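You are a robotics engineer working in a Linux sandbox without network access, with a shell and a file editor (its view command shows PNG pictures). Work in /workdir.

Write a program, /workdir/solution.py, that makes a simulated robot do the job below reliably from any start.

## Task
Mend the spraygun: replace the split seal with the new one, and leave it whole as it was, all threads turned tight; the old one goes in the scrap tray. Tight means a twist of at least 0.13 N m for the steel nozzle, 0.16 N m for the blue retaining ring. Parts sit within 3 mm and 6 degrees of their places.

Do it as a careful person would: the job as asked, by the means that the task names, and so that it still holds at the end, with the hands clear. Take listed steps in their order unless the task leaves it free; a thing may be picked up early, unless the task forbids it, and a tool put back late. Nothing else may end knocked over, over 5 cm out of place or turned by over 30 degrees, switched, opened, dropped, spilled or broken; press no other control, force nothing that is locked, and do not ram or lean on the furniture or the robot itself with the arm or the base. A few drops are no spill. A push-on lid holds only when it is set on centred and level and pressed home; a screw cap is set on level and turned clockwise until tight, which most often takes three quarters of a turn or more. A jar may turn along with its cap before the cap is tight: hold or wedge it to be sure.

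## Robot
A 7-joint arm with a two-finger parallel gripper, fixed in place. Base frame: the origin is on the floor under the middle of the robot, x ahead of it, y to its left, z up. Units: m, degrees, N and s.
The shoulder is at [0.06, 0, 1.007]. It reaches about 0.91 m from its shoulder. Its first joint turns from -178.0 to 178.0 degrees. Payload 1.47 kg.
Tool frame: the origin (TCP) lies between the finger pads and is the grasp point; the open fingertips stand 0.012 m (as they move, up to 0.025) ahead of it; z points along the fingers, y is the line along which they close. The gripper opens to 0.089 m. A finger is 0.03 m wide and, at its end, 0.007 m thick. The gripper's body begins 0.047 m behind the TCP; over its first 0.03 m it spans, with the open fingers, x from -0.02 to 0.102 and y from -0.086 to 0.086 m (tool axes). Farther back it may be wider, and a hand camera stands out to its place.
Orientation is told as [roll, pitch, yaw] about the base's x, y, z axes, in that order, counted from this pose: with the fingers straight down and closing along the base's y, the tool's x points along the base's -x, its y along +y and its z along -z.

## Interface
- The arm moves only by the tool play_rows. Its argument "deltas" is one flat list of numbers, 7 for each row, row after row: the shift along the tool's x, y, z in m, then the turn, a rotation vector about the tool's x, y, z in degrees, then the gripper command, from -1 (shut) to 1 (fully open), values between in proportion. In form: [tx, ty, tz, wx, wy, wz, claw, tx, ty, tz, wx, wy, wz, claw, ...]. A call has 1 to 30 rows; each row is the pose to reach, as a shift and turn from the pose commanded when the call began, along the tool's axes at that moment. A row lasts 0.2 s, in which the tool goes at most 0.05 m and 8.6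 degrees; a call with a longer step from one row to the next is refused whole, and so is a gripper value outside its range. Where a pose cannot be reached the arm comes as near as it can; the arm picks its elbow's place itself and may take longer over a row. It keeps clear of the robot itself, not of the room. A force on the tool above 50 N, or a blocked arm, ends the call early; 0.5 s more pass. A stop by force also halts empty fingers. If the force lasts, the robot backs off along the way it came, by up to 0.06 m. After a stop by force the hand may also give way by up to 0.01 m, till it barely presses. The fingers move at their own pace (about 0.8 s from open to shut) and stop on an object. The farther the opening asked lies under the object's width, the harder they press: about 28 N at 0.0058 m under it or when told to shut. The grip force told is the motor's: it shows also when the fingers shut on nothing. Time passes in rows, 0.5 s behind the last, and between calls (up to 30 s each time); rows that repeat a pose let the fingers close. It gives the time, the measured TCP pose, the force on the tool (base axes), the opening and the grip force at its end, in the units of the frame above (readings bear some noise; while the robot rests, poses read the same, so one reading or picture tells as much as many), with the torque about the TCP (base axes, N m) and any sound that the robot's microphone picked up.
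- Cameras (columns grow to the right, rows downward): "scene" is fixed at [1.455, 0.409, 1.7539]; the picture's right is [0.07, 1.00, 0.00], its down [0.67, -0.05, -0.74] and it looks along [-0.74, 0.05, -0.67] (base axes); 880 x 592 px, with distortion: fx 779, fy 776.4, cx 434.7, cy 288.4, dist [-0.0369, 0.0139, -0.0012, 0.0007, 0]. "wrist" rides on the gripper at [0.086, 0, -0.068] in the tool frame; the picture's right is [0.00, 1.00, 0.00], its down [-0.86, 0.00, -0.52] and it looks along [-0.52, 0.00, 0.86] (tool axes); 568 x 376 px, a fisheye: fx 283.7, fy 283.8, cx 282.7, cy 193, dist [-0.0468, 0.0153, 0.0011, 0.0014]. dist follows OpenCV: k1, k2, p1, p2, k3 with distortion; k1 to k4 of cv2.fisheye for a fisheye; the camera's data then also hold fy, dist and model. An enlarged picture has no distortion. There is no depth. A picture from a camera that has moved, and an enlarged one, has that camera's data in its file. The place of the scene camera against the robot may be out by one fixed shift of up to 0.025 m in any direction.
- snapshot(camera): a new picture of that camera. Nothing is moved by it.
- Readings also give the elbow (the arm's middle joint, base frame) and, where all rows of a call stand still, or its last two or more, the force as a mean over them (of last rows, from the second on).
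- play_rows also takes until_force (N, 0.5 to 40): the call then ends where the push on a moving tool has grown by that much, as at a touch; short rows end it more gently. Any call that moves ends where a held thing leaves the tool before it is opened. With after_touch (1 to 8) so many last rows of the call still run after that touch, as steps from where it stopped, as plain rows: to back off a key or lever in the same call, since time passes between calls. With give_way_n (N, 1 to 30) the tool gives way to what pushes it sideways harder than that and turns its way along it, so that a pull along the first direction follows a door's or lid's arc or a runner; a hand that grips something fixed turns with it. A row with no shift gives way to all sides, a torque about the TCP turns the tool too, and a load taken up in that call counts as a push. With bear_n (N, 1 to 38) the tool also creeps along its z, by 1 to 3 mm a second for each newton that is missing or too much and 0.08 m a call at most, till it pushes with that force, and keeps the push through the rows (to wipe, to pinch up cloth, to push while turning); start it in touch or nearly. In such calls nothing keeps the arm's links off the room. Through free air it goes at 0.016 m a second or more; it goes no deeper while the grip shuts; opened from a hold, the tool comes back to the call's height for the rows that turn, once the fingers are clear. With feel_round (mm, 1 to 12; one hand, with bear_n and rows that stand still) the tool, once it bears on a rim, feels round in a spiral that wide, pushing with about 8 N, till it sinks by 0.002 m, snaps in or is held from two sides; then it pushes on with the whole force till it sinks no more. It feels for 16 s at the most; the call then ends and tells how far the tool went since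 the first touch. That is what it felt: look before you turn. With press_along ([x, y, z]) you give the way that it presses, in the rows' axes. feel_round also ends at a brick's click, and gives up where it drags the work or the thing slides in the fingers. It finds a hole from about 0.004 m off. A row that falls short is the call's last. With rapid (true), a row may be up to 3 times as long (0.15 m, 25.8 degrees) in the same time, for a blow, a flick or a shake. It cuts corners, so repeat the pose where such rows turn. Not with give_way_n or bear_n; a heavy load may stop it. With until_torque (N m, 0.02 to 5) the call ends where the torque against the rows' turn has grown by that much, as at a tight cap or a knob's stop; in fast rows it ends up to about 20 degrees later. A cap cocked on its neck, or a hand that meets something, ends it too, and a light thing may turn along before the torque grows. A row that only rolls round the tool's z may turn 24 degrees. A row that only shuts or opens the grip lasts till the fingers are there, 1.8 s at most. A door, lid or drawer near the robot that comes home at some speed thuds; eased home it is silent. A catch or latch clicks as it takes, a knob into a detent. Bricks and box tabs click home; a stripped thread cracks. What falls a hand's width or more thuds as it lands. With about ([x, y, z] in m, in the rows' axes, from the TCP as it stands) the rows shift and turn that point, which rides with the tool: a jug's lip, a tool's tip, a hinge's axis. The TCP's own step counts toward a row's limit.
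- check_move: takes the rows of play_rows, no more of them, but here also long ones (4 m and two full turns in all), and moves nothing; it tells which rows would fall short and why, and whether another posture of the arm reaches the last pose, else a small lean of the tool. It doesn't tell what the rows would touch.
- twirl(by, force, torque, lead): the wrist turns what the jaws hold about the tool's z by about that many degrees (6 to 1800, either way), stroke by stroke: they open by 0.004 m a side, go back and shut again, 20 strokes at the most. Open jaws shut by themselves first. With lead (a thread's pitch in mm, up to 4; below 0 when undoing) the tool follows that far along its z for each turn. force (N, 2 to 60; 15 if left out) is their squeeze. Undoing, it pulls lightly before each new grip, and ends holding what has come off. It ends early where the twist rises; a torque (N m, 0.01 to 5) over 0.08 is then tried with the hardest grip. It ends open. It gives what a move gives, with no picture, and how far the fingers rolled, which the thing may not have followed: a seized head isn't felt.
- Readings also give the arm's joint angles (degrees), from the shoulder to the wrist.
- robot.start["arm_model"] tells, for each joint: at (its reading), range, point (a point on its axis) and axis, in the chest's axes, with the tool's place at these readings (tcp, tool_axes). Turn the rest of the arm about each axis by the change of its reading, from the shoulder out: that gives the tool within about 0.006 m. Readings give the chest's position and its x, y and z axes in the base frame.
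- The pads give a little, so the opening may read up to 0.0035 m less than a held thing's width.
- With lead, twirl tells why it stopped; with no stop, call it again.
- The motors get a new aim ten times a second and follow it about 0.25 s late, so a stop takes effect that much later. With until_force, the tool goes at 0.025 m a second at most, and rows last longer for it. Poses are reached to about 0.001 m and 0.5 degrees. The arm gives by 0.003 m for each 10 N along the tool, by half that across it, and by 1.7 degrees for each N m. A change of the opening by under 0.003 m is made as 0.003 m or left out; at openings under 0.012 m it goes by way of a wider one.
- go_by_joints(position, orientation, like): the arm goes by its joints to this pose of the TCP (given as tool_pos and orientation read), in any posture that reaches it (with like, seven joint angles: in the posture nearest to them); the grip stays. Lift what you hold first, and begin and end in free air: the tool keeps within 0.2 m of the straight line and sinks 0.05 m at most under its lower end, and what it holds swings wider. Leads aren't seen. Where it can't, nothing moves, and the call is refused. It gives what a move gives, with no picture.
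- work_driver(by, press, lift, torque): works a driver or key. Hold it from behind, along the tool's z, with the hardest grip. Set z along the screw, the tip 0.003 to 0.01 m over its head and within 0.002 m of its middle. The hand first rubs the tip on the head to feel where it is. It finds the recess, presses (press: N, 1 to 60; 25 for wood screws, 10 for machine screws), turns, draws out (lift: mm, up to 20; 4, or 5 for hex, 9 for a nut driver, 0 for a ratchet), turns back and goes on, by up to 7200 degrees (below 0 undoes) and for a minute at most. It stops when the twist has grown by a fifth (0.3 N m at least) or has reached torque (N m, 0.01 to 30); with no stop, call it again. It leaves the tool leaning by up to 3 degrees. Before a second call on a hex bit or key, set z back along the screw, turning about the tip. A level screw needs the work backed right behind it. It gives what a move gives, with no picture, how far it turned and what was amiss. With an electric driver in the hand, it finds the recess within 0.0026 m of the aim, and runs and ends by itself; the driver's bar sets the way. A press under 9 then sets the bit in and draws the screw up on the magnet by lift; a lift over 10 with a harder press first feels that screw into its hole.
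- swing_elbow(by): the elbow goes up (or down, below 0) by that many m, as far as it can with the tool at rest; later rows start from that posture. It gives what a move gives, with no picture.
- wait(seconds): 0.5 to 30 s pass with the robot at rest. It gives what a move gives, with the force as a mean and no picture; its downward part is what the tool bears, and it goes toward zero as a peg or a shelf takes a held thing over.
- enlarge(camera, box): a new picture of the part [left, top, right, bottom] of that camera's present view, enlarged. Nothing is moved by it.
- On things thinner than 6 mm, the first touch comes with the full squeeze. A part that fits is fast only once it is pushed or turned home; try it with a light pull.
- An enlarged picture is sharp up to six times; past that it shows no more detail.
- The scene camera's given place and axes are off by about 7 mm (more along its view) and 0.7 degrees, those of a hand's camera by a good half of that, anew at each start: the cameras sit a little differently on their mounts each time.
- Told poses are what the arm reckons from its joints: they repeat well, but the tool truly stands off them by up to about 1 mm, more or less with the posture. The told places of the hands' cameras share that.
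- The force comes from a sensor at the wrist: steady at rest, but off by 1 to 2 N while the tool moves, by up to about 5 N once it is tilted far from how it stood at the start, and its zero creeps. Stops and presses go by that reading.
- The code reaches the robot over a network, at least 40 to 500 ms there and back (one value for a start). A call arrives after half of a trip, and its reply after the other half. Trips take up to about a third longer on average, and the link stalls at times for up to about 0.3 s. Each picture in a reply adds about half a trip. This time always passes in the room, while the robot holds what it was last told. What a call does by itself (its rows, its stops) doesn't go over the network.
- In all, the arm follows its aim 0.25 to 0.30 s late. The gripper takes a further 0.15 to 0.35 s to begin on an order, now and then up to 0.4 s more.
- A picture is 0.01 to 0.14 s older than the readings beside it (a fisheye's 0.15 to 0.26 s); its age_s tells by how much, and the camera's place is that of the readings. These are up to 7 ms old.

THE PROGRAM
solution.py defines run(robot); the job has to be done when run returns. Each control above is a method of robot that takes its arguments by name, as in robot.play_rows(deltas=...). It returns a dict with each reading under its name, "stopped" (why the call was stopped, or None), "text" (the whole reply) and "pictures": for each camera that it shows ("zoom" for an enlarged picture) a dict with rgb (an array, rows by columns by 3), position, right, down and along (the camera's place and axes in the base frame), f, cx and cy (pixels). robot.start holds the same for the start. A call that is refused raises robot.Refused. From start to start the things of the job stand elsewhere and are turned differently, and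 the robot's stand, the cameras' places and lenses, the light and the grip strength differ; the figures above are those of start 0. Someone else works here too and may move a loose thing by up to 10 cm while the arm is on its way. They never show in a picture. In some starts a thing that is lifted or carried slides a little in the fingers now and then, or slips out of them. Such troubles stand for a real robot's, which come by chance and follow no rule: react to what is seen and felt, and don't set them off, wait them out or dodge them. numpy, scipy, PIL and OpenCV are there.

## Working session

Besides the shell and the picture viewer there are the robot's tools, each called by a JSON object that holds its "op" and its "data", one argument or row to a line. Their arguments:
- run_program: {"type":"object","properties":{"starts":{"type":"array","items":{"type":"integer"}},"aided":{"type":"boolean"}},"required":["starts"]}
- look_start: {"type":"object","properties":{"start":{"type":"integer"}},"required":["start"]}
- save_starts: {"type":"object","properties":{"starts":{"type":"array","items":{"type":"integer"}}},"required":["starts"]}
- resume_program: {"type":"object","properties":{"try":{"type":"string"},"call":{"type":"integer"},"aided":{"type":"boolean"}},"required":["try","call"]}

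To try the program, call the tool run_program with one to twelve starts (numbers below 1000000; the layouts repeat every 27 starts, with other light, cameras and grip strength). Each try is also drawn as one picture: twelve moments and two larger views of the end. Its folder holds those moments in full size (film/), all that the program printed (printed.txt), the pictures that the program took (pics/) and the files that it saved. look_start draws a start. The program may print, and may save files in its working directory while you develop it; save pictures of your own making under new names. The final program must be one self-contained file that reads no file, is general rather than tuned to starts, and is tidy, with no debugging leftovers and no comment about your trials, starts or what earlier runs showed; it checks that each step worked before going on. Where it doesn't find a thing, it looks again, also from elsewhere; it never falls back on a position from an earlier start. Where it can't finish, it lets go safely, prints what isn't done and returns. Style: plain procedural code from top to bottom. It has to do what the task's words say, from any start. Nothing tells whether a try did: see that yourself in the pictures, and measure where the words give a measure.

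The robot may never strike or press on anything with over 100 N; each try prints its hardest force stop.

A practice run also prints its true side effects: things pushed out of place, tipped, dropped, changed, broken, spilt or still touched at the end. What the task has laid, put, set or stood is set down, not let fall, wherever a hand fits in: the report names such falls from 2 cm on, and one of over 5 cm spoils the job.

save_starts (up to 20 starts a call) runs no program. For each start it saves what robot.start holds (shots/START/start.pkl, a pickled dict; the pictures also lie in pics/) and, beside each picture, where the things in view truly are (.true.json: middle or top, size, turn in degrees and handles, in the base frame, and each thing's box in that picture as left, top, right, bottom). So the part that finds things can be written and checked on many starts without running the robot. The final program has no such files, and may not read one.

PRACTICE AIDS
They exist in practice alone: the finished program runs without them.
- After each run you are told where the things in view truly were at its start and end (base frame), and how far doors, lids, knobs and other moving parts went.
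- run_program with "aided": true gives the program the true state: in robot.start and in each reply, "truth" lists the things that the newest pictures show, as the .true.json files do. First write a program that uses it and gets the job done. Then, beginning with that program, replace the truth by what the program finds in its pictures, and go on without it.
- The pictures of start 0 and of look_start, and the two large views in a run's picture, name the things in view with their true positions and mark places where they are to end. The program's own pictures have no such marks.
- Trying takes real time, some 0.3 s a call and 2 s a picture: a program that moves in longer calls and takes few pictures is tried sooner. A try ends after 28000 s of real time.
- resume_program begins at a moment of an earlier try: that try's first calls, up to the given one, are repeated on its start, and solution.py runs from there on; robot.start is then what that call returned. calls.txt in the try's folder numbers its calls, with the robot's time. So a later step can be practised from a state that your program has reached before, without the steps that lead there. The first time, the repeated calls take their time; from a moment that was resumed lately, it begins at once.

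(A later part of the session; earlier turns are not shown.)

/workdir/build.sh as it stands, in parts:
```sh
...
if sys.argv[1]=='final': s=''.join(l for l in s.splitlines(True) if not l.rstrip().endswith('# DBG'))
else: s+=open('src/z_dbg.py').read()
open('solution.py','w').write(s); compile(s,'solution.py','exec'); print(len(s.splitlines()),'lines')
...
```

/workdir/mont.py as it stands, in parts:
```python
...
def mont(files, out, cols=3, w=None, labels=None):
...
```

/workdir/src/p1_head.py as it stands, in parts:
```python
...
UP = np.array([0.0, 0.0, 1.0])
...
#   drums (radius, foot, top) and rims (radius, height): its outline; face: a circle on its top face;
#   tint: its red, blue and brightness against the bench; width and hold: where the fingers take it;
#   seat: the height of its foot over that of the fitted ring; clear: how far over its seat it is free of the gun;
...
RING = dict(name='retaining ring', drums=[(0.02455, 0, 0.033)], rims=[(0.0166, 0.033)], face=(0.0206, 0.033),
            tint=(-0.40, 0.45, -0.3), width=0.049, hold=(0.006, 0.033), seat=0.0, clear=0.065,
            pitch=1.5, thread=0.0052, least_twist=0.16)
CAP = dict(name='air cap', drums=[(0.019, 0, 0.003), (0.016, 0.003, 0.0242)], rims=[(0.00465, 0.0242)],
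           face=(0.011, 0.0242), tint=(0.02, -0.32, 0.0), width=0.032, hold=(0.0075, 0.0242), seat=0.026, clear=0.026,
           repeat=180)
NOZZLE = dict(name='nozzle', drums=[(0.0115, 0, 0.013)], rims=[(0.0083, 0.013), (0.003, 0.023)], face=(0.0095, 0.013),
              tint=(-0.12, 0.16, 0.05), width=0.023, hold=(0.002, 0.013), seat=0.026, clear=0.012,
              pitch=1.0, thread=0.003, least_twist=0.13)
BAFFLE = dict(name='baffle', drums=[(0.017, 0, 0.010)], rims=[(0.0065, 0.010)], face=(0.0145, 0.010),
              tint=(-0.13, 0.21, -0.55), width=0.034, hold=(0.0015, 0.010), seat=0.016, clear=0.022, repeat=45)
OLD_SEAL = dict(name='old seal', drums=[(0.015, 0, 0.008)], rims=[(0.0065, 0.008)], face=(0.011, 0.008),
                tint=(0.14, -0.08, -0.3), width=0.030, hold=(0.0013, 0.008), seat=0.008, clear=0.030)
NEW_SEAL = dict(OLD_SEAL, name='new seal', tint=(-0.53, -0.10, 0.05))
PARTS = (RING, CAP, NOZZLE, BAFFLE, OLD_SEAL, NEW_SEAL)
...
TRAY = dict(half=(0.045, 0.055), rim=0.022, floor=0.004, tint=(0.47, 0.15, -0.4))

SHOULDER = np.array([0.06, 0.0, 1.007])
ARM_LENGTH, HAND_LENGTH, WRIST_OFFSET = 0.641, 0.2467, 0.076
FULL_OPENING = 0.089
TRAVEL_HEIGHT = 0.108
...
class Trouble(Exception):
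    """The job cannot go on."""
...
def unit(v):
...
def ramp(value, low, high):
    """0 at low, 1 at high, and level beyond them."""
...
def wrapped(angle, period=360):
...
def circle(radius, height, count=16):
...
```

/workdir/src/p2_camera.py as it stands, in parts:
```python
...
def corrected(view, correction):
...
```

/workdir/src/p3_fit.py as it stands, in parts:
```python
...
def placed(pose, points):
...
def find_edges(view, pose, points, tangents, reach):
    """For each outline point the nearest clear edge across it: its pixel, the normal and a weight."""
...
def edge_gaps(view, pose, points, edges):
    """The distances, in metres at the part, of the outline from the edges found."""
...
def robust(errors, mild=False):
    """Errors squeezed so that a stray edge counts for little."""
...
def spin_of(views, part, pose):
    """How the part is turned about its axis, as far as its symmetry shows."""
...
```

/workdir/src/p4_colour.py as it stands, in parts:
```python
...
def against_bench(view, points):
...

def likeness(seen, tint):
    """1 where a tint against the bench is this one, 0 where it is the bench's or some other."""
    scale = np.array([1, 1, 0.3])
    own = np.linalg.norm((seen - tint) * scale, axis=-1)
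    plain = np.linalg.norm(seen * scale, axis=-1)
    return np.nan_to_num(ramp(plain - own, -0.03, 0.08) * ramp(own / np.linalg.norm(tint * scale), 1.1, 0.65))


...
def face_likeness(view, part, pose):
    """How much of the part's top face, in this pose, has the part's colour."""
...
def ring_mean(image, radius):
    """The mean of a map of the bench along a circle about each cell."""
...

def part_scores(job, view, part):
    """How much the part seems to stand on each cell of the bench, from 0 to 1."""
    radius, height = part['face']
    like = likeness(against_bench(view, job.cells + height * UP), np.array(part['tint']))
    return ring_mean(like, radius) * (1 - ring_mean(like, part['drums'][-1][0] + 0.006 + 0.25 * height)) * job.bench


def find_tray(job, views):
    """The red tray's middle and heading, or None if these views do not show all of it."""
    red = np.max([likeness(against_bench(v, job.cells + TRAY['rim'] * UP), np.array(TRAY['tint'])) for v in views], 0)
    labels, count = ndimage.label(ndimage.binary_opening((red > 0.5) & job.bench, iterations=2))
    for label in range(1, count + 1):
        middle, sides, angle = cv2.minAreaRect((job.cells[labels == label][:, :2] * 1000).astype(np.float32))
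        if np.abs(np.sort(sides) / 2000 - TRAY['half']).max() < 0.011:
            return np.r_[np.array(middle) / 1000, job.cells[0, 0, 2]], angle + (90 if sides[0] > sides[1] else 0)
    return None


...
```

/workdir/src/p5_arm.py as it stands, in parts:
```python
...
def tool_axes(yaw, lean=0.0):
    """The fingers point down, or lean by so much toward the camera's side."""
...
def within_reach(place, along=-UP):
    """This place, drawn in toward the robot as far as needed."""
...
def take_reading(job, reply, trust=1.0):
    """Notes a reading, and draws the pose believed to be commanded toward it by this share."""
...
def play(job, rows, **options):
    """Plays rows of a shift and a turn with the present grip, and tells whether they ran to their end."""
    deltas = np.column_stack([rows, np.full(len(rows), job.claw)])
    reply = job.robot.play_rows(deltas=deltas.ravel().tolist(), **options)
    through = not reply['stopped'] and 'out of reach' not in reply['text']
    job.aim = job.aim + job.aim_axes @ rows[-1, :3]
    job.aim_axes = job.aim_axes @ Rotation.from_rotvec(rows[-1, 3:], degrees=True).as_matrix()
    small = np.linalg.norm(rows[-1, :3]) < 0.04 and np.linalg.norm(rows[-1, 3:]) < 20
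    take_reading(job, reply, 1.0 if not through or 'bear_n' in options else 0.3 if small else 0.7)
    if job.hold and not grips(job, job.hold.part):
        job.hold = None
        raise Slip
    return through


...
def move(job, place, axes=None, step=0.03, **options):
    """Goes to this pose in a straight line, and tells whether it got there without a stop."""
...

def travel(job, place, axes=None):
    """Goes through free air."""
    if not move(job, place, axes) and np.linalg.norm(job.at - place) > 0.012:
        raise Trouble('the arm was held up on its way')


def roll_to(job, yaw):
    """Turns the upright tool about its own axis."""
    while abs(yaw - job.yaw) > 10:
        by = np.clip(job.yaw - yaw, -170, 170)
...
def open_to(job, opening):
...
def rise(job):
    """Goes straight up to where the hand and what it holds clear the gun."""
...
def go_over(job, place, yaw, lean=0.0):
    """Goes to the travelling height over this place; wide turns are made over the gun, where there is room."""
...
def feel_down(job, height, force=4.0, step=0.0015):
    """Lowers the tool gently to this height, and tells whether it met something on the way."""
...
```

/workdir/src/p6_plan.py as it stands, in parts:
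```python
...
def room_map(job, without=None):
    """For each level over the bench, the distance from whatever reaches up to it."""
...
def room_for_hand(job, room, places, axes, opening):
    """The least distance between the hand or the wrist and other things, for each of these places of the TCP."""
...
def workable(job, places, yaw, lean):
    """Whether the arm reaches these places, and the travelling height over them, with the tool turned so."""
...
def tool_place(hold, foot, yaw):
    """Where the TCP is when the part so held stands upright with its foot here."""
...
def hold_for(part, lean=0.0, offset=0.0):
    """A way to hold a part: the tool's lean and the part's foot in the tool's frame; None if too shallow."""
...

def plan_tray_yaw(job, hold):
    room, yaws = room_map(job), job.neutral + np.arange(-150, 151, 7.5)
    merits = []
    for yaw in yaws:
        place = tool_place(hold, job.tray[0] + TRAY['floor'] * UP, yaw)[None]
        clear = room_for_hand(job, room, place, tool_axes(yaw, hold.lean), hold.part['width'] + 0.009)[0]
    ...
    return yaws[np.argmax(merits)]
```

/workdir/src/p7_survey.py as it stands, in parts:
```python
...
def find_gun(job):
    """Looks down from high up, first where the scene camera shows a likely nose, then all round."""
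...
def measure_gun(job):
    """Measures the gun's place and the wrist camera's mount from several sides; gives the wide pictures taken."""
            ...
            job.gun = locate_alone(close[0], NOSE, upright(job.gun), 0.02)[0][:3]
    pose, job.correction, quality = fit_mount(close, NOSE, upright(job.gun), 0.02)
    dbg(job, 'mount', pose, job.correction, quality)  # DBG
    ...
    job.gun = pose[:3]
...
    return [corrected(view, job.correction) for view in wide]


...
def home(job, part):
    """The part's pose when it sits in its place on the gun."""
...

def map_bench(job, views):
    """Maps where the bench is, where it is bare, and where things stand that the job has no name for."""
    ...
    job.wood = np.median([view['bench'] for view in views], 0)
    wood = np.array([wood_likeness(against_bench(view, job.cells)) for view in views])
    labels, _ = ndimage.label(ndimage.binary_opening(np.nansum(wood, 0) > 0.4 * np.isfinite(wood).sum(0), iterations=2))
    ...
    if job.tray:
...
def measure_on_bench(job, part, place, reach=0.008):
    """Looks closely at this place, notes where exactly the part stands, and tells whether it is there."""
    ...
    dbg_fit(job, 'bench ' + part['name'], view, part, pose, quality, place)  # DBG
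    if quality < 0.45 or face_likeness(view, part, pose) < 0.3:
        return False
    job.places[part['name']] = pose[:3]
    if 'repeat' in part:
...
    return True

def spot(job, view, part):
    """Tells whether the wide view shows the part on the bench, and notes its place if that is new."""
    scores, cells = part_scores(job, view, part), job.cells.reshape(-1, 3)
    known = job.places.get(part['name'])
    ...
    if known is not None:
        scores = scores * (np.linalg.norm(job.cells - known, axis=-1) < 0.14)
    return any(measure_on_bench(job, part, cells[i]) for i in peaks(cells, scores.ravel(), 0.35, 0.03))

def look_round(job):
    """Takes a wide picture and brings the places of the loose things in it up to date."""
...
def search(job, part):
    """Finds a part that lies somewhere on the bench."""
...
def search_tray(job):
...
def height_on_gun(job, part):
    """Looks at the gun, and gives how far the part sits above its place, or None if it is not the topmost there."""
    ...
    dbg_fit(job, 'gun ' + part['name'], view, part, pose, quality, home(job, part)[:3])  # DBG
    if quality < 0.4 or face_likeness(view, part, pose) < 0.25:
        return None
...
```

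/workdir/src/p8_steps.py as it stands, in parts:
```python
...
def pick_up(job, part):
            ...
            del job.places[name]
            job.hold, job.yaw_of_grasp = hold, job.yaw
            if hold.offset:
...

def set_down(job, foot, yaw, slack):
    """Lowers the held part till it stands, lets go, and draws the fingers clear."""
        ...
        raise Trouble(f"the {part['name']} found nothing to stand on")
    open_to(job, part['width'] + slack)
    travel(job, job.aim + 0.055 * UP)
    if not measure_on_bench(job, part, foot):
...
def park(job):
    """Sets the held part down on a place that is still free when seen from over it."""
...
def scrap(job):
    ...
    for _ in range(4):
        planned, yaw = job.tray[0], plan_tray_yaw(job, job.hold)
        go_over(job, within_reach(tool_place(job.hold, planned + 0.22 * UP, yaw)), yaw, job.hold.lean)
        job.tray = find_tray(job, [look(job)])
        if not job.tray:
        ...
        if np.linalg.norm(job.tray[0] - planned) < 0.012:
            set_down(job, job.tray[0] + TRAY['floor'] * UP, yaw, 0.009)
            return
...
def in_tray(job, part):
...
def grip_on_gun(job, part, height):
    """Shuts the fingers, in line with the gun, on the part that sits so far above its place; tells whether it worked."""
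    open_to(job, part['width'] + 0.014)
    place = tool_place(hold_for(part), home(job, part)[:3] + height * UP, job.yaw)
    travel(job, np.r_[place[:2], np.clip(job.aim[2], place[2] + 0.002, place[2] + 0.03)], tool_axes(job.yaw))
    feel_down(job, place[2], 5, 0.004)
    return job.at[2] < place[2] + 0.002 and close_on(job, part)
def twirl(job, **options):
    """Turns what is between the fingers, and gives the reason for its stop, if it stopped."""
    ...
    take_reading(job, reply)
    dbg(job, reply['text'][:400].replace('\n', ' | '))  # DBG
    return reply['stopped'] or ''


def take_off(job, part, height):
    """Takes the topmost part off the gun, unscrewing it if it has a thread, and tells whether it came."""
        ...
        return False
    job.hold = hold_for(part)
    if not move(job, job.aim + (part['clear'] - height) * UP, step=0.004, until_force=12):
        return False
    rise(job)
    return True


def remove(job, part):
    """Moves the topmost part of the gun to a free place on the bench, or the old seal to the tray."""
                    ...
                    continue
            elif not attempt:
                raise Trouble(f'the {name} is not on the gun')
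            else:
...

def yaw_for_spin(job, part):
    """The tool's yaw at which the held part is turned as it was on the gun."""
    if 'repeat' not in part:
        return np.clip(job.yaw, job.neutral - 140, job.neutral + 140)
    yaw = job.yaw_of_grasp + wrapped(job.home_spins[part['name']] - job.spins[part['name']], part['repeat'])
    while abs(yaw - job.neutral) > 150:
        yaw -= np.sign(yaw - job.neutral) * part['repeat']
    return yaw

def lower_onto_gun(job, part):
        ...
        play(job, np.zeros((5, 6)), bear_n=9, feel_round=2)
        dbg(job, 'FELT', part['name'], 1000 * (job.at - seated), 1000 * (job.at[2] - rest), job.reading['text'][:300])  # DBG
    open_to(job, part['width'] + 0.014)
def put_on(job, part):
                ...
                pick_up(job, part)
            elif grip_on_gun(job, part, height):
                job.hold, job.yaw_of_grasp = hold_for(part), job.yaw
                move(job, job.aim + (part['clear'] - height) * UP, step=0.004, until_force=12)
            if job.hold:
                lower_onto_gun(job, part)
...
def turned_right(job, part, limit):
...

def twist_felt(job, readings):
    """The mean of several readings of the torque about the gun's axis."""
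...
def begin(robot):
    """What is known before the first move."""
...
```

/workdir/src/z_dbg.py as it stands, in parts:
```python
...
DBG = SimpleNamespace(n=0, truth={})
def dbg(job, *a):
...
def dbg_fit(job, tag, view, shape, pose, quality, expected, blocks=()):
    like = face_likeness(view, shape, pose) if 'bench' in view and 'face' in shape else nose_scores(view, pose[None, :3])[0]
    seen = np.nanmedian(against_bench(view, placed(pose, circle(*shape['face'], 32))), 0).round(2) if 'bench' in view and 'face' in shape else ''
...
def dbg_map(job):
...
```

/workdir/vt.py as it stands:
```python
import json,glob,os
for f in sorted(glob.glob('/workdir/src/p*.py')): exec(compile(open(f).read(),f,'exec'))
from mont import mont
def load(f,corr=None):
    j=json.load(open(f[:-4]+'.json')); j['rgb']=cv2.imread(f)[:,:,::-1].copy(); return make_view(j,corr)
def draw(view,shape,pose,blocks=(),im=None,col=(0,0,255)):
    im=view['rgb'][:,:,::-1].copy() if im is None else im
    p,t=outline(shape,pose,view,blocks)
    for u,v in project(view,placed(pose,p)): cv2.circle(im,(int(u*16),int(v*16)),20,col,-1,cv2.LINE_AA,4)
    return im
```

```bash
cd /workdir; cat > t10.py <<'E'
from vt import *
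import pickle
np.set_printoptions(precision=5,suppress=True,linewidth=170)
d='runs/017_start30/'; J=pickle.load(open(d+'job.pkl','rb')); c=J['correction']
def zoomfile(n):
    for k in (n,n-1): 
        if os.path.exists(d+f'pics/{k:03d}_zoom.png'): return d+f'pics/{k:03d}_zoom.png'
cases=[(123,(0.344,0.4628,.7399)),(218,(.3445,.4627,.7399)),(220,(.3447,.4633,.7399)),(97,(.2255,.5235,.8929)),(245,(.2265,.5232,.8929)),(282,(.2259,.5244,.8929))]
V=[load(zoomfile(n),c) for n,_ in cases]
P=np.array([p for _,p in cases])
ims=[]
def shape(x): return dict(drums=[(x[0],0,x[1])],rims=[(x[2],x[1]),(x[3],x[4])])
for x in ([.0115,.013,.0083,.003,.023],):
    for v,p in zip(V,P): ims.append(draw(v,shape(x),np.r_[p,0,0])[130:430,134:434])
# free fit, circle by circle
x=np.array([.0115,.013,.0083,.003,.023])
def circ(x,v,p):
    e=unit((v['place']-p)*[1,1,0]); out=[]
    a=circle(1,0,60); t=np.cross(UP,a)
    for r,z,m in((x[0],x[1],None),(x[0],0,a@e>.3),(x[2],x[1],a@e>-.3),(x[3],x[4],None)):
        m=np.ones(60,bool) if m is None else m
        out.append((a[m]*r+z*UP,t[m]))
    return np.vstack([o[0] for o in out]),np.vstack([o[1] for o in out])
y=np.r_[x,np.zeros(2*len(V))]
for reach in(.001,.0007,.0005,.0004,.0004):
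    pose=lambda y,i:np.r_[P[i]+np.r_[y[5+2*i:7+2*i],0],0,0]
    E=[find_edges(v,pose(y,i),*circ(y,v,P[i]),reach) for i,v in enumerate(V)]
    y=least_squares(lambda y:robust(np.concatenate([edge_gaps(v,pose(y,i),circ(y,v,P[i])[0],E[i])*E[i][2] for i,v in enumerate(V)])/(.3*reach)),y,x_scale=1e-3).x
    print(y)
for i,v in enumerate(V): ims.append(draw(v,shape(y),pose(y,i))[130:430,134:434])
mont(ims,'v/a.png',6,300)
E
python3 t10.py
```

```text
Traceback (most recent call last):
  File "/workdir/t10.py", line 9, in <module>
    V=[load(zoomfile(n),c) for n,_ in cases]
       ~~~~^^^^^^^^^^^^^^^
  File "/workdir/vt.py", line 5, in load
    j=json.load(open(f[:-4]+'.json')); j['rgb']=cv2.imread(f)[:,:,::-1].copy(); return make_view(j,corr)
                     ~^^^^^
TypeError: 'NoneType' object is not subscriptable
```

View /workdir/v/a.png

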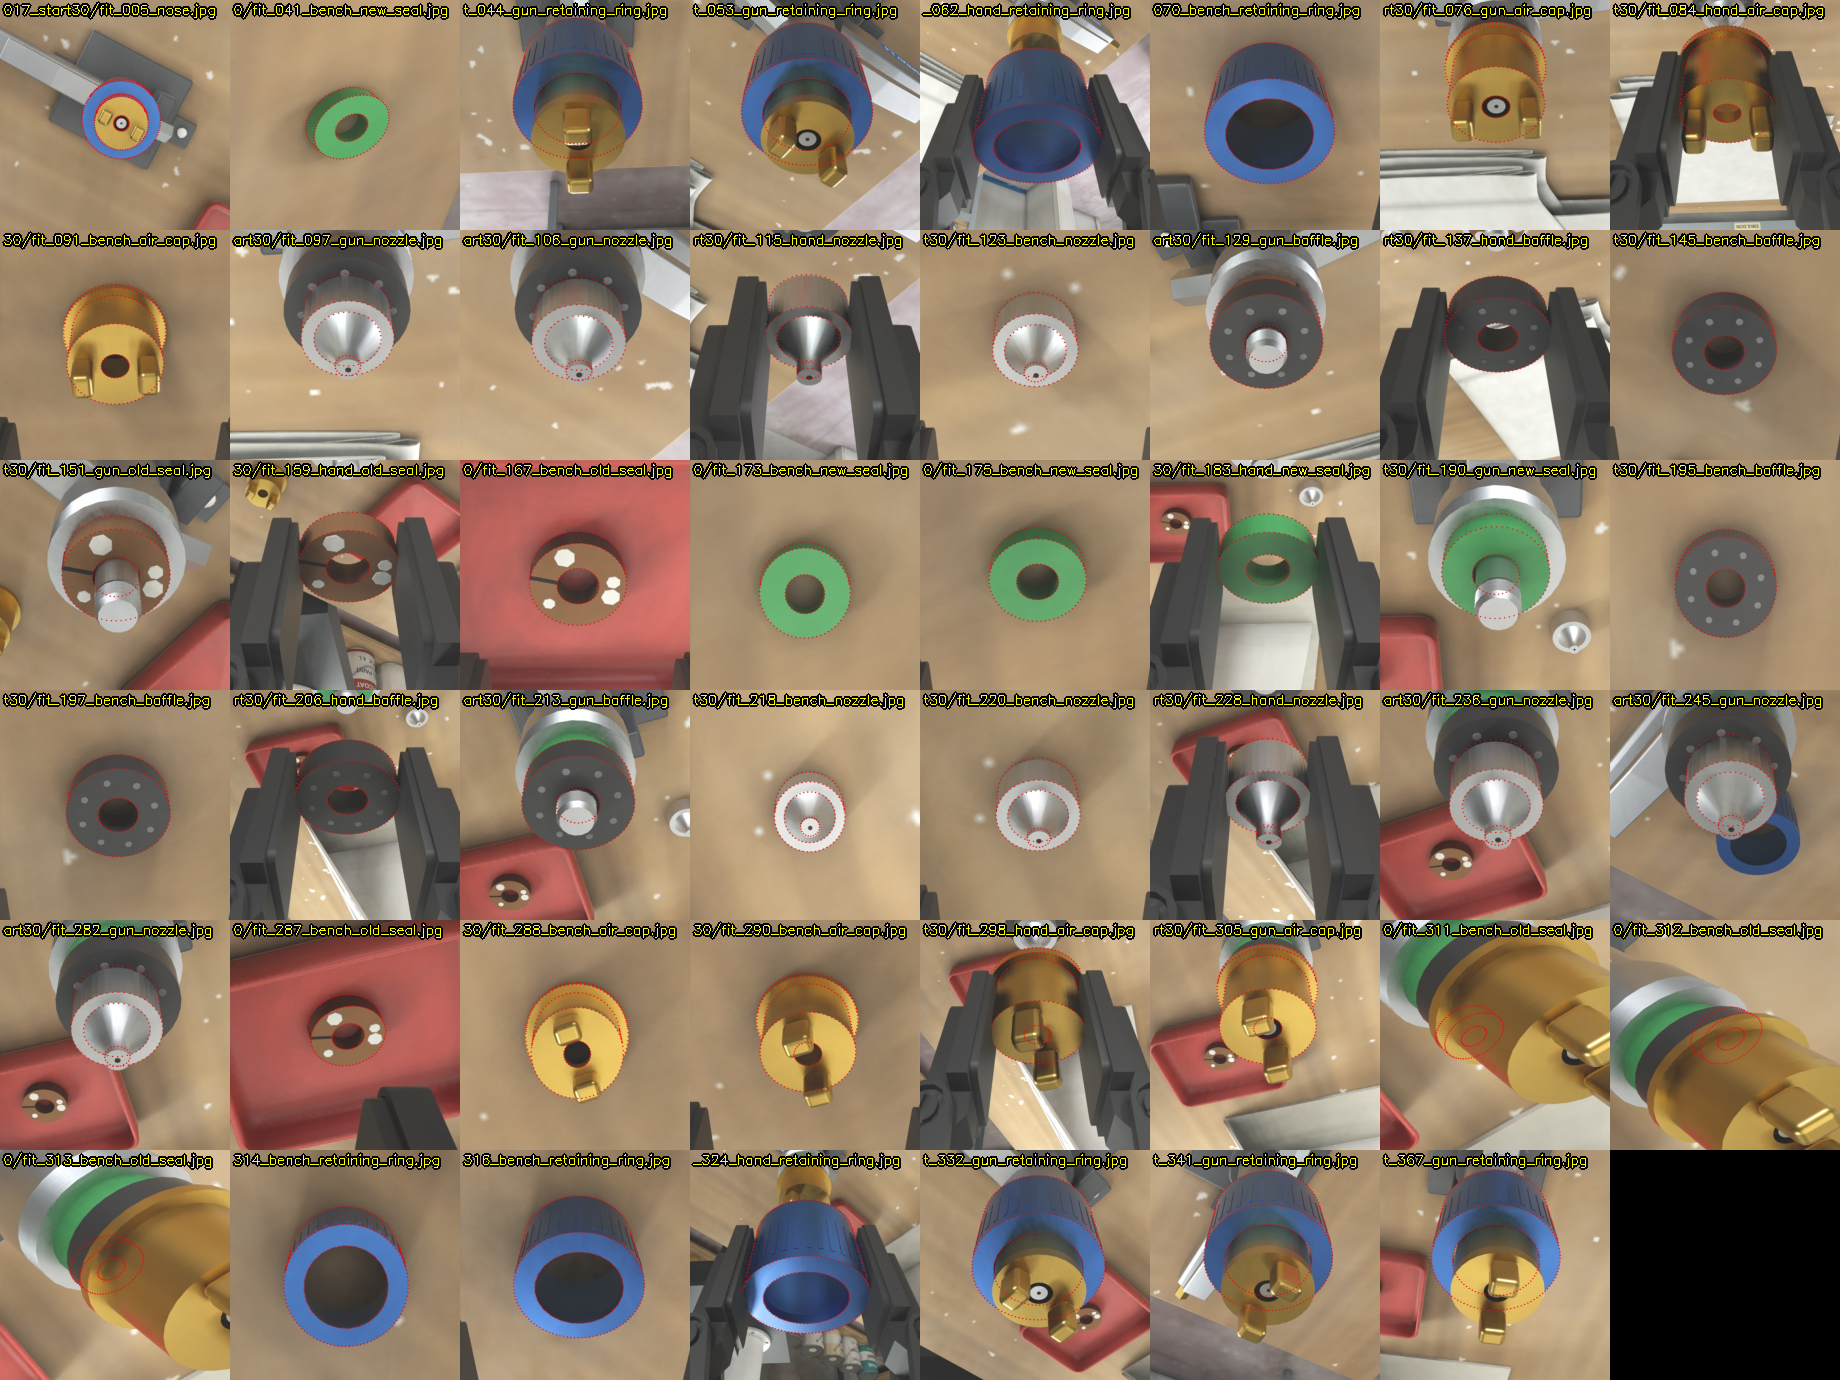

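```bash
cd /workdir; ls runs/017_start30/pics/*.png | xargs -n1 basename | tr '\n' ' '; du -sh runs/017_start30; df -h /workdir | tail -1
```

```text
000_scene.png 000_wrist.png 004_wrist.png 005_zoom.png 010_wrist.png 011_zoom.png 015_wrist.png 016_zoom.png 020_wrist.png 021_zoom.png 024_wrist.png 025_zoom.png 029_zoom.png 032_zoom.png 036_zoom.png 048_wrist.png 049_zoom.png 052_zoom.png 064_zoom.png 075_zoom.png 079_wrist.png 084_zoom.png 091_zoom.png 100_zoom.png 102_wrist.png 108_zoom.png 115_zoom.png 125_zoom.png 135_zoom.png 138_wrist.png 143_zoom.png 150_zoom.png 158_zoom.png 162_wrist.png 167_zoom.png 173_zoom.png 182_zoom.png 185_wrist.png 191_zoom.png 196_wrist.png 197_zoom.png 199_zoom.png 208_zoom.png 215_zoom.png 219_wrist.png 220_zoom.png 223_zoom.png 232_zoom.png 240_zoom.png 244_wrist.png 245_zoom.png 247_zoom.png 255_zoom.png 264_zoom.png 275_zoom.png 313_zoom.png 317_wrist.png 318_zoom.png 319_zoom.png 321_zoom.png 330_zoom.png 337_zoom.png 342_wrist.png 343_zoom.png 344_zoom.png 345_zoom.png 346_zoom.png 348_zoom.png 357_zoom.png 365_zoom.png 375_zoom.png 401_zoom.png 30M	runs/017_start30
/dev/vda        252G  1.7G   80G   2% /
```

```bash
cd /workdir; cat >> vt.py <<'E'
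def picture_of(d,n):
    "file of the picture taken in the call that the log numbers n"
    calls=[(int(l.split()[0])+1,l.split()[3]) for l in open(d+'/calls.txt')]
    kind=dict(calls)[n]; k=[c for c,x in calls if x==kind].index(n)
    return sorted(glob.glob(d+'/pics/*_zoom.png'))[k] if kind=='enlarge' else sorted(glob.glob(d+'/pics/*_wrist.png'))[k+1]
E
sed -i 's/V=\[load(zoomfile(n),c)/V=[load(picture_of(d,n),c)/' t10.py; python3 t10.py
```

```text
[ 0.01158  0.01195  0.00849  0.00299  0.02347  0.00065  0.00033  0.00015 -0.00024  0.00031 -0.00071  0.00049  0.0005  -0.00057  0.00013  0.00039 -0.0007 ]
[ 0.01159  0.01192  0.00849  0.00305  0.02351  0.00067  0.00034  0.00015 -0.00024  0.00032 -0.00074  0.00049  0.00052 -0.00058  0.00012  0.00041 -0.0007 ]
[ 0.01158  0.01193  0.00849  0.00305  0.0235   0.00066  0.00034  0.00015 -0.00024  0.00032 -0.00074  0.00049  0.00052 -0.00058  0.00012  0.0004  -0.0007 ]
[ 0.01158  0.01193  0.00849  0.00305  0.0235   0.00066  0.00034  0.00015 -0.00024  0.00032 -0.00073  0.00049  0.00052 -0.00057  0.00012  0.0004  -0.0007 ]
[ 0.01158  0.01193  0.00849  0.00305  0.0235   0.00066  0.00034  0.00015 -0.00024  0.00032 -0.00073  0.00049  0.00052 -0.00058  0.00012  0.0004  -0.0007 ]
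```

```bash
cd /workdir; cat > ed.py <<'E'
def sub(f,*pairs):
    f='/workdir/src/'+f; s=open(f).read()
    for a,b in zip(pairs[::2],pairs[1::2]):
        assert s.count(a)>=1,('missing',a[:70])
        s=s.replace(a,b)
    open(f,'w').write(s)
def setdef(f,name,text):
    "replace the top-level function name by text"
    import re
    f='/workdir/src/'+f; s=open(f).read()
    m=re.search(r'^def %s\(.*?(?=^\S|\Z)'%name,s,re.S|re.M)
    # the match above stops at the next top-level line
    start=s.index('def %s('%name) if s.startswith('def %s('%name) else s.index('\ndef %s('%name)+1
    m=re.compile(r'\n(?=[^\s)])').search(s,start)
    end=m.start()+1 if m else len(s)
    open(f,'w').write(s[:start]+(text.strip('\n')+('\n\n\n' if m else '\n') if text.strip() else '')+s[end:])
E
python3 - <<'E'
from ed import *
sub('p1_head.py',"drums=[(0.0115, 0, 0.013)], rims=[(0.0083, 0.013), (0.003, 0.023)], face=(0.0095, 0.013)","drums=[(0.01158, 0, 0.012)], rims=[(0.0085, 0.012), (0.00305, 0.0235)], face=(0.0098, 0.012)",
 "tint=(-0.12, 0.16, 0.05), width=0.023, hold=(0.002, 0.013)","tint=(-0.14, 0.19, 0.1), width=0.023, hold=(0.0018, 0.012)",
 "tint=(0.14, -0.08, -0.3), width","tint=None, width","tint=(-0.53, -0.10, 0.05)","tint=(-0.57, -0.13, 0.05)","tint=(-0.40, 0.45, -0.3)","tint=(-0.43, 0.5, -0.25)",
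 "tint: its red, blue and brightness against the bench; width","tint: its red, blue and brightness against the bench, if even; width")
setdef('p4_colour.py','face_likeness','''
def colour_fits(view, part, pose):
    """Whether the part's top face, in this pose, has its colour; the mottled old seal must only not be green."""
    seen = against_bench(view, placed(pose, circle(*part['face'], 32)))
    if part is OLD_SEAL:
        return likeness(seen, NEW_SEAL['tint']).mean() < 0.25
    return likeness(seen, part['tint']).mean() > 0.25


def stands_out(seen):
    """1 where a map of tints differs from its surroundings."""
    levels = np.clip(np.nan_to_num(seen) * TINT_WEIGHTS * 170 + 128, 0, 255).astype(np.uint8)
    return ramp(np.linalg.norm(levels - cv2.medianBlur(levels, 27).astype(float), axis=-1) / 170, 0.04, 0.09)
''')
setdef('p4_colour.py','likeness','''
def likeness(seen, tint):
    """1 where a tint against the bench is this one, 0 where it is the bench's or some other."""
    own, plain, size = (np.linalg.norm(v * TINT_WEIGHTS, axis=-1) for v in (seen - tint, seen, tint))
    return np.nan_to_num(ramp(plain - own, -0.03, 0.08) * ramp(own / size, 1.1, 0.65))
''')
setdef('p4_colour.py','part_scores','''
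def part_scores(job, view, part):
    """How much the part seems to stand on each cell of the bench, from 0 to 1."""
    radius, height = part['face']
    seen = against_bench(view, job.cells + height * UP)
    like = likeness(seen, part['tint']) if part['tint'] else stands_out(seen)
    return ring_mean(like, radius) * (1 - ring_mean(like, part['drums'][-1][0] + 0.006 + 0.25 * height)) * job.bench
''')
sub('p4_colour.py',"np.array(TRAY['tint'])","TRAY['tint']")
sub('p1_head.py',"\nSHOULDER =","TINT_WEIGHTS = np.array([1, 1, 0.3])\n\nSHOULDER =")
sub('z_dbg.py',"like = face_likeness(view, shape, pose) if","like = likeness(against_bench(view, placed(pose, circle(*shape['face'], 32))), shape['tint'] or NEW_SEAL['tint']).mean() if")
sub('p5_arm.py',"""    small = np.linalg.norm(rows[-1, :3]) < 0.04 and np.linalg.norm(rows[-1, 3:]) < 20
    take_reading(job, reply, 1.0 if not through or 'bear_n' in options else 0.3 if small else 0.7)
""","""    small = np.linalg.norm(rows[-1, :3]) < 0.04 and np.linalg.norm(rows[-1, 3:]) < 20
    astray = not through or np.linalg.norm(job.aim - reply['tool_pos']) > 0.0015
    take_reading(job, reply, 1.0 if astray else 0.3 if small else 0.7)
""")
setdef('p5_arm.py','travel','''
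def travel(job, place, axes=None):
    """Goes through free air."""
    for _ in range(2):
        if not move(job, place, axes) and np.linalg.norm(job.at - place) > 0.012:
            raise Trouble('the arm was held up on its way')
        if np.linalg.norm(job.at - place) < 0.0015:
            return
''')
setdef('p6_plan.py','plan_tray_yaw','''
def plan_scrapping(job, hold):
    """The yaw, and a hold that leans if the reach calls for it, for setting the held part down in the tray."""
    room, options = room_map(job), []
    for lean in (0, -10, 10):
        leaning = SimpleNamespace(**dict(vars(hold), lean=hold.lean + lean))
        for yaw in job.neutral + np.arange(-150, 151, 7.5):
            place = tool_place(leaning, job.tray[0] + TRAY['floor'] * UP, yaw)[None]
            if workable(job, place, yaw, leaning.lean)[0]:
                clear = room_for_hand(job, room, place, tool_axes(yaw, leaning.lean), hold.part['width'] + 0.009)[0]
                options.append((min(clear, 0.01) - 0.0006 * abs(lean) - 1e-5 * abs(yaw - job.yaw), leaning, yaw))
    if not options:
        raise Trouble('the scrap tray is out of reach')
    dbg(job, 'scrapping', *max(options, key=lambda option: option[0]))  # DBG
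    return max(options, key=lambda option: option[0])[1:]
''')
sub('p7_survey.py',"""    job.home_spins[CAP['name']] = spin_of([corrected(view, job.correction) for view in close], CAP, home(job, CAP))
""","""    note_spin(job, [corrected(view, job.correction) for view in close], CAP, home(job, CAP))
""","quality < 0.45 or face_likeness(view, part, pose) < 0.3","quality < 0.5 or not colour_fits(view, part, pose)",
"quality < 0.4 or face_likeness(view, part, pose) < 0.25","quality < 0.45 or not colour_fits(view, part, pose)",
"""    if 'repeat' in part:
        job.spins[part['name']] = spin_of([view], part, pose)
""","""    note_spin(job, [view], part, pose)
""","def map_bench(",'''def note_spin(job, views, part, pose):
    """Notes how a part with marks is turned; the first time, that is how it belongs on the gun."""
    if 'repeat' in part:
        name, seen = part['name'], spin_of(views, part, pose)
        known = job.spins.get(name, job.home_spins.setdefault(name, seen))
        job.spins[name] = known + wrapped(seen - known, part['repeat'])
        dbg(job, 'spin', name, job.spins[name], job.home_spins[name])  # DBG


def map_bench(''',
"""        scores = scores * (np.linalg.norm(job.cells - known, axis=-1) < 0.14)
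""","""        scores = scores * (np.linalg.norm(job.cells - known, axis=-1) < 0.13)
        scores = scores * (np.linalg.norm((job.cells - job.at)[..., :2], axis=-1) < 0.13)
""")
sub('p8_steps.py',"job.hold, job.yaw_of_grasp = hold, job.yaw","job.hold, hold.yaw = hold, job.yaw",
"""    open_to(job, part['width'] + slack)
""","""    let_go(job, slack)
""","def set_down(",'''def let_go(job, slack):
    """Opens the fingers by so much, and reckons how far the part has been turned in them."""
    part = job.hold.part
    if 'repeat' in part:
        job.spins[part['name']] += job.yaw - job.hold.yaw
    open_to(job, part['width'] + slack)


def set_down(''',
"""        planned, yaw = job.tray[0], plan_tray_yaw(job, job.hold)
        go_over(job, within_reach(tool_place(job.hold, planned + 0.22 * UP, yaw)), yaw, job.hold.lean)
""","""        planned, (hold, yaw) = job.tray[0], plan_scrapping(job, job.hold)
        go_over(job, tool_place(hold, planned, yaw), yaw, hold.lean)
""","""            set_down(job, job.tray[0] + TRAY""","""            job.hold = hold
            set_down(job, job.tray[0] + TRAY""",
"""                if 'repeat' in part:
                    job.home_spins.setdefault(name, job.spins[name])
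""","",
"""    job.hold = hold_for(part)
    if not move(job, job.aim + (part['clear'] - height) * UP, step=0.004, until_force=12):
        return False
    rise(job)
    return True
""","""    job.hold = hold_for(part)
    job.hold.yaw = job.yaw
    if not move(job, job.aim + (part['clear'] - height) * UP, step=0.005, until_force=15):
        let_go(job, 0.014)
        return False
    rise(job)
    return True
""","""    open_to(job, part['width'] + 0.014)


def put_on""","""    let_go(job, 0.014)


def put_on""",
"""            elif grip_on_gun(job, part, height):
                job.hold, job.yaw_of_grasp = hold_for(part), job.yaw
                move(job, job.aim + (part['clear'] - height) * UP, step=0.004, until_force=12)
""","""            elif grip_on_gun(job, part, height):
                lift_off(job, part, height)
""","""    job.hold = hold_for(part)
    job.hold.yaw = job.yaw
    if not move(job, job.aim + (part['clear'] - height) * UP, step=0.005, until_force=15):
        let_go(job, 0.014)
        return False
    rise(job)
    return True
""","""    return lift_off(job, part, height)
""","def take_off(",'''def lift_off(job, part, height):
    """Lifts the gripped part off the gun, and tells whether it came freely."""
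    job.hold = hold_for(part)
    job.hold.yaw = job.yaw
    if not move(job, job.aim + (part['clear'] - height) * UP, step=0.005, until_force=15):
        let_go(job, 0.014)
        return False
    rise(job)
    return True


def take_off(''',"job.reading['text'][:300])","job.reading.get('the tool went since the first touch'))",
"""    dbg(job, reply['text'][:400].replace('\\n', ' | '))  # DBG
""","""    dbg(job, 'TWIRL', options, reply['stopped'], reply.get('fingers rolled'), reply.get('strokes'))  # DBG
""")
setdef('p8_steps.py','yaw_for_spin','''
def yaw_for_spin(job, part):
    """The tool's yaw at which the held part is turned as it was on the gun, or looks so."""
    if 'repeat' not in part:
        return np.clip(job.yaw, job.neutral - 140, job.neutral + 140)
    twist = wrapped(job.hold.yaw + job.home_spins[part['name']] - job.spins[part['name']] - job.neutral)
    return job.neutral + (twist if abs(twist) < 165 else twist - np.sign(twist) * part['repeat'])
''')
setdef('p8_steps.py','twist_felt','''
def run_down(job, part, height):
    """Spins the part down its thread with a light grip until it is seen to be seated."""
    for _ in range(6):
        grip_on_gun(job, part, height)
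        twirl(job, by=1800, force=10, lead=part['pitch'], torque=0.07)
        height = height_on_gun(job, part)
        if height is None:
            break
        if height < 0.0012:
            return
    raise Trouble(f"the {part['name']} would not run down its thread")
''')
setdef('p8_steps.py','tighten','''
def tighten(job, part):
    """Turns the seated part on in small steps with the hardest grip, until the wrist feels it well tight."""
    best = 0
    for _ in range(4):
        roll_to(job, job.neutral + 90)
        zero = np.mean([job.robot.wait(seconds=0.5)['moment'][2] for _ in range(4)])
        if grip_on_gun(job, part, 0):
            twists = [0, 0]
            for step in [0.5, 1, 1, 2] + [3] * 30:
                play(job, np.array([[0, 0, 0, 0, 0, step]]))
                twists.append(job.reading['moment'][2] - zero)
                best = max(best, np.mean(twists[-3:]))
                if best > 1.5 * part['least_twist'] or twists[-1] > 2.5 * part['least_twist']:
                    best = max(best, np.mean(twists[-2:]))
                    break
            dbg(job, 'TWIST', part['name'], best, np.round(twists[2:], 2).tolist())  # DBG
        height = height_on_gun(job, part)
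        if best > 1.25 * part['least_twist']:
            break
    if best < part['least_twist'] or height is None or height > 0.002:
        raise Trouble(f"the {part['name']} did not come tight (twist {best:.2f} N m)")


def check_tray(job):
    """Looks that the old seal still lies in the tray, and puts it back there if not."""
    hold, yaw = plan_scrapping(job, hold_for(OLD_SEAL))
    go_over(job, tool_place(hold, job.tray[0], yaw), yaw, hold.lean)
    look_round(job)
    if not measure_on_bench(job, OLD_SEAL, job.places[OLD_SEAL['name']]):
        search_tray(job)
        search(job, OLD_SEAL)
    if not in_tray(job, OLD_SEAL):
        remove(job, OLD_SEAL)
''')
sub('p8_steps.py',"            elif not attempt:\n","            elif not attempt and name not in job.places:\n")
setdef('p8_steps.py','run','''
def draw_back(job):
    """Sets down whatever is still held, opens the hand and takes it up out of the way."""
    try:
        if job.hold:
            park(job)
    except (Trouble, Slip, job.robot.Refused):
        if job.hold and feel_down(job, job.cells[0, 0, 2], 3.5, 0.003):
            let_go(job, 0.009)
    if job.gun is not None and not job.hold:
        if job.claw < 0 and job.reading['gripper_force'] > 5:
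            open_to(job, job.reading['opening'] + 0.009)
        move(job, within_reach(np.r_[job.aim[:2], max(job.aim[2], job.gun[2] + TRAVEL_HEIGHT)], job.aim_axes[:, 2]))
        move(job, within_reach(job.gun + 0.22 * UP), tool_axes(job.yaw))


def run(robot):
    job = begin(robot)
    coming_off, going_on = (RING, CAP, NOZZLE, BAFFLE, OLD_SEAL), (NEW_SEAL, BAFFLE, NOZZLE, CAP, RING)
    to_do = ([f"take off the {part['name']}" for part in coming_off] + [f"fit the {part['name']}" for part in going_on]
             + ['check the air cap and the scrap tray'])
    try:
        find_gun(job)
        map_bench(job, measure_gun(job))
        dbg(job, 'gun', job.gun, job.heading, job.home_spins, job.tray)  # DBG
        search(job, NEW_SEAL)
        if not job.tray:
            search_tray(job)
        for part in coming_off:
            remove(job, part)
            to_do.pop(0)
        dbg_map(job)  # DBG
        for part in going_on:
            height = put_on(job, part)
            if 'pitch' in part:
                run_down(job, part, height)
                tighten(job, part)
            to_do.pop(0)
        if height_on_gun(job, CAP) is None or not turned_right(job, CAP, 5):
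            raise Trouble('the air cap does not sit as it did')
        check_tray(job)
        print('The spraygun has its new seal and is whole and tight again; the old seal is in the scrap tray.')
    except (Trouble, robot.Refused) as trouble:
        print(f"Stopped: {trouble}. Not done: {', '.join(to_do)}.")
    draw_back(job)
''')
E
./build.sh; cat > lg.sh <<'E'
#!/bin/bash
# short log of a run: ./lg.sh rundir [from to]  (with from/to: all lines of these calls)
if [ -n "$2" ]; then awk -F'[][]' -v a=$2 -v b=$3 '$2>=a&&$2<=b' runs/$1/log.txt | sed -e 's/<[a-z_<]* t=/ t=/' -e 's/ g=[0-9.]* j7/ j7/' -e 's/ 0\.     0\.    \]/]/' | cut -c1-${4:-170}
else grep -v '  \. \|      T ' runs/$1/log.txt | sed -e 's/ 0\.     0\.    \]/]/' | cut -c1-150; fi
E
chmod +x lg.sh
```

```text
1319 lines
```

{"op": "run_program", "data": {
  "starts": [27,34,35,39,42,43,47,53],
  "aided": true
}}

```text
start 27: the program ran to its end; ended at 869 s after 353 calls; force stops 0; side effects: none; picture: runs/018_start27/film.png
truly, at the start (base frame, m): new seal middle [0.486, 0.574, 0.744], turned -114.0 degrees; brass air cap middle [0.368, 0.594, 0.911], turned -45.0 degrees; blue retaining ring middle [0.368, 0.594, 0.883], turned -45.0 degrees; scrap tray top [0.252, 0.492, 0.744], turned -77.0 degrees; scrap tray middle [0.252, 0.492, 0.751], turned -77.0 degrees
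truly, at the end (base frame, m): brass air cap middle [0.368, 0.594, 0.911], turned -46.0 degrees; steel nozzle middle [0.368, 0.594, 0.905], turned -24.0 degrees; blue retaining ring middle [0.368, 0.594, 0.883], turned 14.0 degrees; split seal middle [0.252, 0.494, 0.748], turned -103.0 degrees; scrap tray top [0.252, 0.492, 0.744], turned -77.0 degrees; scrap tray middle [0.252, 0.492, 0.751], turned -77.0 degrees
Stopped: the air cap does not sit as it did. Not done: check the air cap and the scrap tray.

start 34: the program ran to its end; ended at 293 s after 140 calls; force stops 0; side effects: none; picture: runs/018_start34/film.png
truly, at the start (base frame, m): new seal middle [0.188, 0.568, 0.744], turned 147.0 degrees; brass air cap middle [0.297, 0.523, 0.911], turned -45.0 degrees; blue retaining ring middle [0.297, 0.523, 0.883], turned -45.0 degrees; scrap tray top [0.292, 0.338, 0.744], turned -23.0 degrees
truly, at the end (base frame, m): new seal middle [0.188, 0.568, 0.744], turned 147.0 degrees; black air baffle middle [0.297, 0.523, 0.888], turned -45.0 degrees; brass air cap middle [0.446, 0.41, 0.758], turned -124.0 degrees; steel nozzle middle [0.297, 0.523, 0.905], turned -45.0 degrees; blue retaining ring middle [0.18, 0.466, 0.756], turned 50.0 degrees; split seal middle [0.297, 0.523, 0.879], turned -45.0 degrees; scrap tray top [0.292, 0.338, 0.744], turned -23.0 degrees; scrap tray middle [0.292, 0.338, 0.751], turned -23.0 degrees
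Stopped: the air cap could not be picked up. Not done: take off the air cap, take off the nozzle, take off the baffle, take off the old seal, fit the new seal, fit the baffle, fit the nozzle, fit the air cap, fit the retaining ring, check the air cap and the scrap tray.

start 35: the program ran to its end; ended at 267 s after 133 calls; force stops 0; side effects: none; picture: runs/018_start35/film.png
truly, at the start (base frame, m): new seal middle [0.068, 0.671, 0.744], turned 32.0 degrees; brass air cap middle [0.191, 0.629, 0.911], turned -45.0 degrees; steel nozzle middle [0.191, 0.629, 0.905], turned -45.0 degrees; blue retaining ring middle [0.191, 0.629, 0.883], turned -45.0 degrees; scrap tray top [0.106, 0.519, 0.744], turned -29.0 degrees; leaflet middle [0.347, 0.3, 0.873], turned -49.0 degrees
truly, at the end (base frame, m): new seal middle [0.068, 0.671, 0.744], turned 32.0 degrees; brass air cap middle [0.191, 0.629, 0.911], turned -45.0 degrees; steel nozzle middle [0.191, 0.629, 0.905], turned -45.0 degrees; blue retaining ring middle [0.191, 0.63, 0.902], turned 73.0 degrees; split seal middle [0.191, 0.629, 0.879], turned -45.0 degrees; scrap tray top [0.106, 0.519, 0.744], turned -29.0 degrees; scrap tray middle [0.106, 0.519, 0.751], turned -29.0 degrees; leaflet middle [0.347, 0.3, 0.873], turned -49.0 degrees
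Stopped: the retaining ring was not found. Not done: take off the retaining ring, take off the air cap, take off the nozzle, take off the baffle, take off the old seal, fit the new seal, fit the baffle, fit the nozzle, fit the air cap, fit the retaining ring, check the air cap and the scrap tray.

start 39: the program ran to its end; ended at 1062 s after 420 calls; force stops 0; side effects: none; picture: runs/018_start39/film.png
truly, at the start (base frame, m): new seal middle [0.52, 0.246, 0.744], turned -42.0 degrees; brass air cap middle [0.537, 0.156, 0.911], turned 45.0 degrees; blue retaining ring middle [0.537, 0.156, 0.883], turned 45.0 degrees; scrap tray top [0.663, 0.097, 0.744], turned 41.0 degrees; folded white shorts middle [0.295, 0.402, 0.764], turned -134.0 degrees; folded white shorts middle [0.28, 0.397, 0.748], turned -136.0 degrees
truly, at the end (base frame, m): brass air cap middle [0.537, 0.156, 0.911], turned 43.0 degrees; steel nozzle middle [0.537, 0.156, 0.905], turned 35.0 degrees; blue retaining ring middle [0.537, 0.156, 0.883], turned -38.0 degrees; split seal middle [0.665, 0.1, 0.748], turned 26.0 degrees; scrap tray top [0.663, 0.097, 0.744], turned 41.0 degrees; scrap tray middle [0.663, 0.097, 0.751], turned 41.0 degrees
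The spraygun has its new seal and is whole and tight again; the old seal is in the scrap tray.

start 42: the program ran to its end; ended at 1005 s after 372 calls; force stops 0; side effects: none; picture: runs/018_start42/film.png
truly, at the start (base frame, m): new seal middle [0.555, 0.079, 0.744], turned -12.0 degrees; brass air cap middle [0.58, -0.04, 0.911], turned -90.0 degrees; steel nozzle middle [0.58, -0.04, 0.905], turned -90.0 degrees; blue retaining ring middle [0.58, -0.04, 0.883], turned -90.0 degrees; scrap tray top [0.622, -0.197, 0.744], turned -76.0 degrees
truly, at the end (base frame, m): brass air cap middle [0.58, -0.04, 0.911], turned -90.0 degrees; steel nozzle middle [0.58, -0.04, 0.905], turned -111.0 degrees; blue retaining ring middle [0.58, -0.04, 0.883], turned -9.0 degrees; split seal middle [0.62, -0.196, 0.748], turned -107.0 degrees; scrap tray top [0.622, -0.197, 0.744], turned -76.0 degrees; scrap tray middle [0.622, -0.197, 0.751], turned -76.0 degrees
The spraygun has its new seal and is whole and tight again; the old seal is in the scrap tray.

start 43: the program ran to its end; ended at 916 s after 379 calls; force stops 0; side effects: none; picture: runs/018_start43/film.png
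truly, at the start (base frame, m): new seal middle [0.499, 0.36, 0.744], turned -62.0 degrees; brass air cap middle [0.58, 0.241, 0.911], turned -45.0 degrees; blue retaining ring middle [0.58, 0.241, 0.883], turned -45.0 degrees; scrap tray top [0.659, 0.122, 0.744], turned -80.0 degrees
truly, at the end (base frame, m): brass air cap middle [0.58, 0.24, 0.911], turned -43.0 degrees; steel nozzle middle [0.58, 0.241, 0.905], turned -37.0 degrees; blue retaining ring middle [0.58, 0.241, 0.883], turned 69.0 degrees; split seal middle [0.658, 0.124, 0.748], turned -47.0 degrees; scrap tray top [0.659, 0.122, 0.744], turned -80.0 degrees; scrap tray middle [0.659, 0.122, 0.751], turned -80.0 degrees
The spraygun has its new seal and is whole and tight again; the old seal is in the scrap tray.

start 47: the program ran to its end; ended at 937 s after 401 calls; force stops 0; side effects: none; picture: runs/018_start47/film.png
truly, at the start (base frame, m): new seal middle [0.456, 0.517, 0.744], turned 96.0 degrees; brass air cap middle [0.368, 0.594, 0.911], turned -45.0 degrees; blue retaining ring middle [0.368, 0.594, 0.883], turned -45.0 degrees; scrap tray top [0.264, 0.482, 0.744], turned 10.0 degrees; scrap tray middle [0.264, 0.482, 0.751], turned 10.0 degrees
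truly, at the end (base frame, m): brass air cap middle [0.367, 0.594, 0.911], turned -44.0 degrees; steel nozzle middle [0.368, 0.594, 0.905], turned -56.0 degrees; blue retaining ring middle [0.368, 0.594, 0.883], turned 32.0 degrees; split seal middle [0.261, 0.482, 0.748], turned -47.0 degrees; scrap tray top [0.264, 0.482, 0.744], turned 10.0 degrees; scrap tray middle [0.264, 0.482, 0.751], turned 10.0 degrees
The spraygun has its new seal and is whole and tight again; the old seal is in the scrap tray.

start 53: the program ran to its end; ended at 379 s after 190 calls; force stops 0; side effects: none; picture: runs/018_start53/film.png
truly, at the start (base frame, m): new seal middle [0.189, 0.549, 0.744], turned 43.0 degrees; brass air cap middle [0.27, 0.59, 0.911], turned 90.0 degrees; blue retaining ring middle [0.27, 0.59, 0.883], turned 90.0 degrees; scrap tray top [0.409, 0.578, 0.744], turned -57.0 degrees; folded white shorts middle [-0.076, 0.593, 0.764], turned -89.0 degrees; folded white shorts middle [-0.083, 0.579, 0.748], turned -91.0 degrees
truly, at the end (base frame, m): new seal middle [0.189, 0.549, 0.744], turned 43.0 degrees; black air baffle middle [0.27, 0.59, 0.888], turned 90.0 degrees; brass air cap middle [0.094, 0.696, 0.757], turned 110.0 degrees; steel nozzle middle [0.27, 0.59, 0.905], turned 90.0 degrees; blue retaining ring middle [0.121, 0.49, 0.756], turned -45.0 degrees; split seal middle [0.27, 0.59, 0.879], turned 90.0 degrees; scrap tray top [0.409, 0.578, 0.744], turned -57.0 degrees; scrap tray middle [0.409, 0.578, 0.751], turned -57.0 degrees
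Stopped: the air cap was not found. Not done: take off the air cap, take off the nozzle, take off the baffle, take off the old seal, fit the new seal, fit the baffle, fit the nozzle, fit the air cap, fit the retaining ring, check the air cap and the scrap tray.
```

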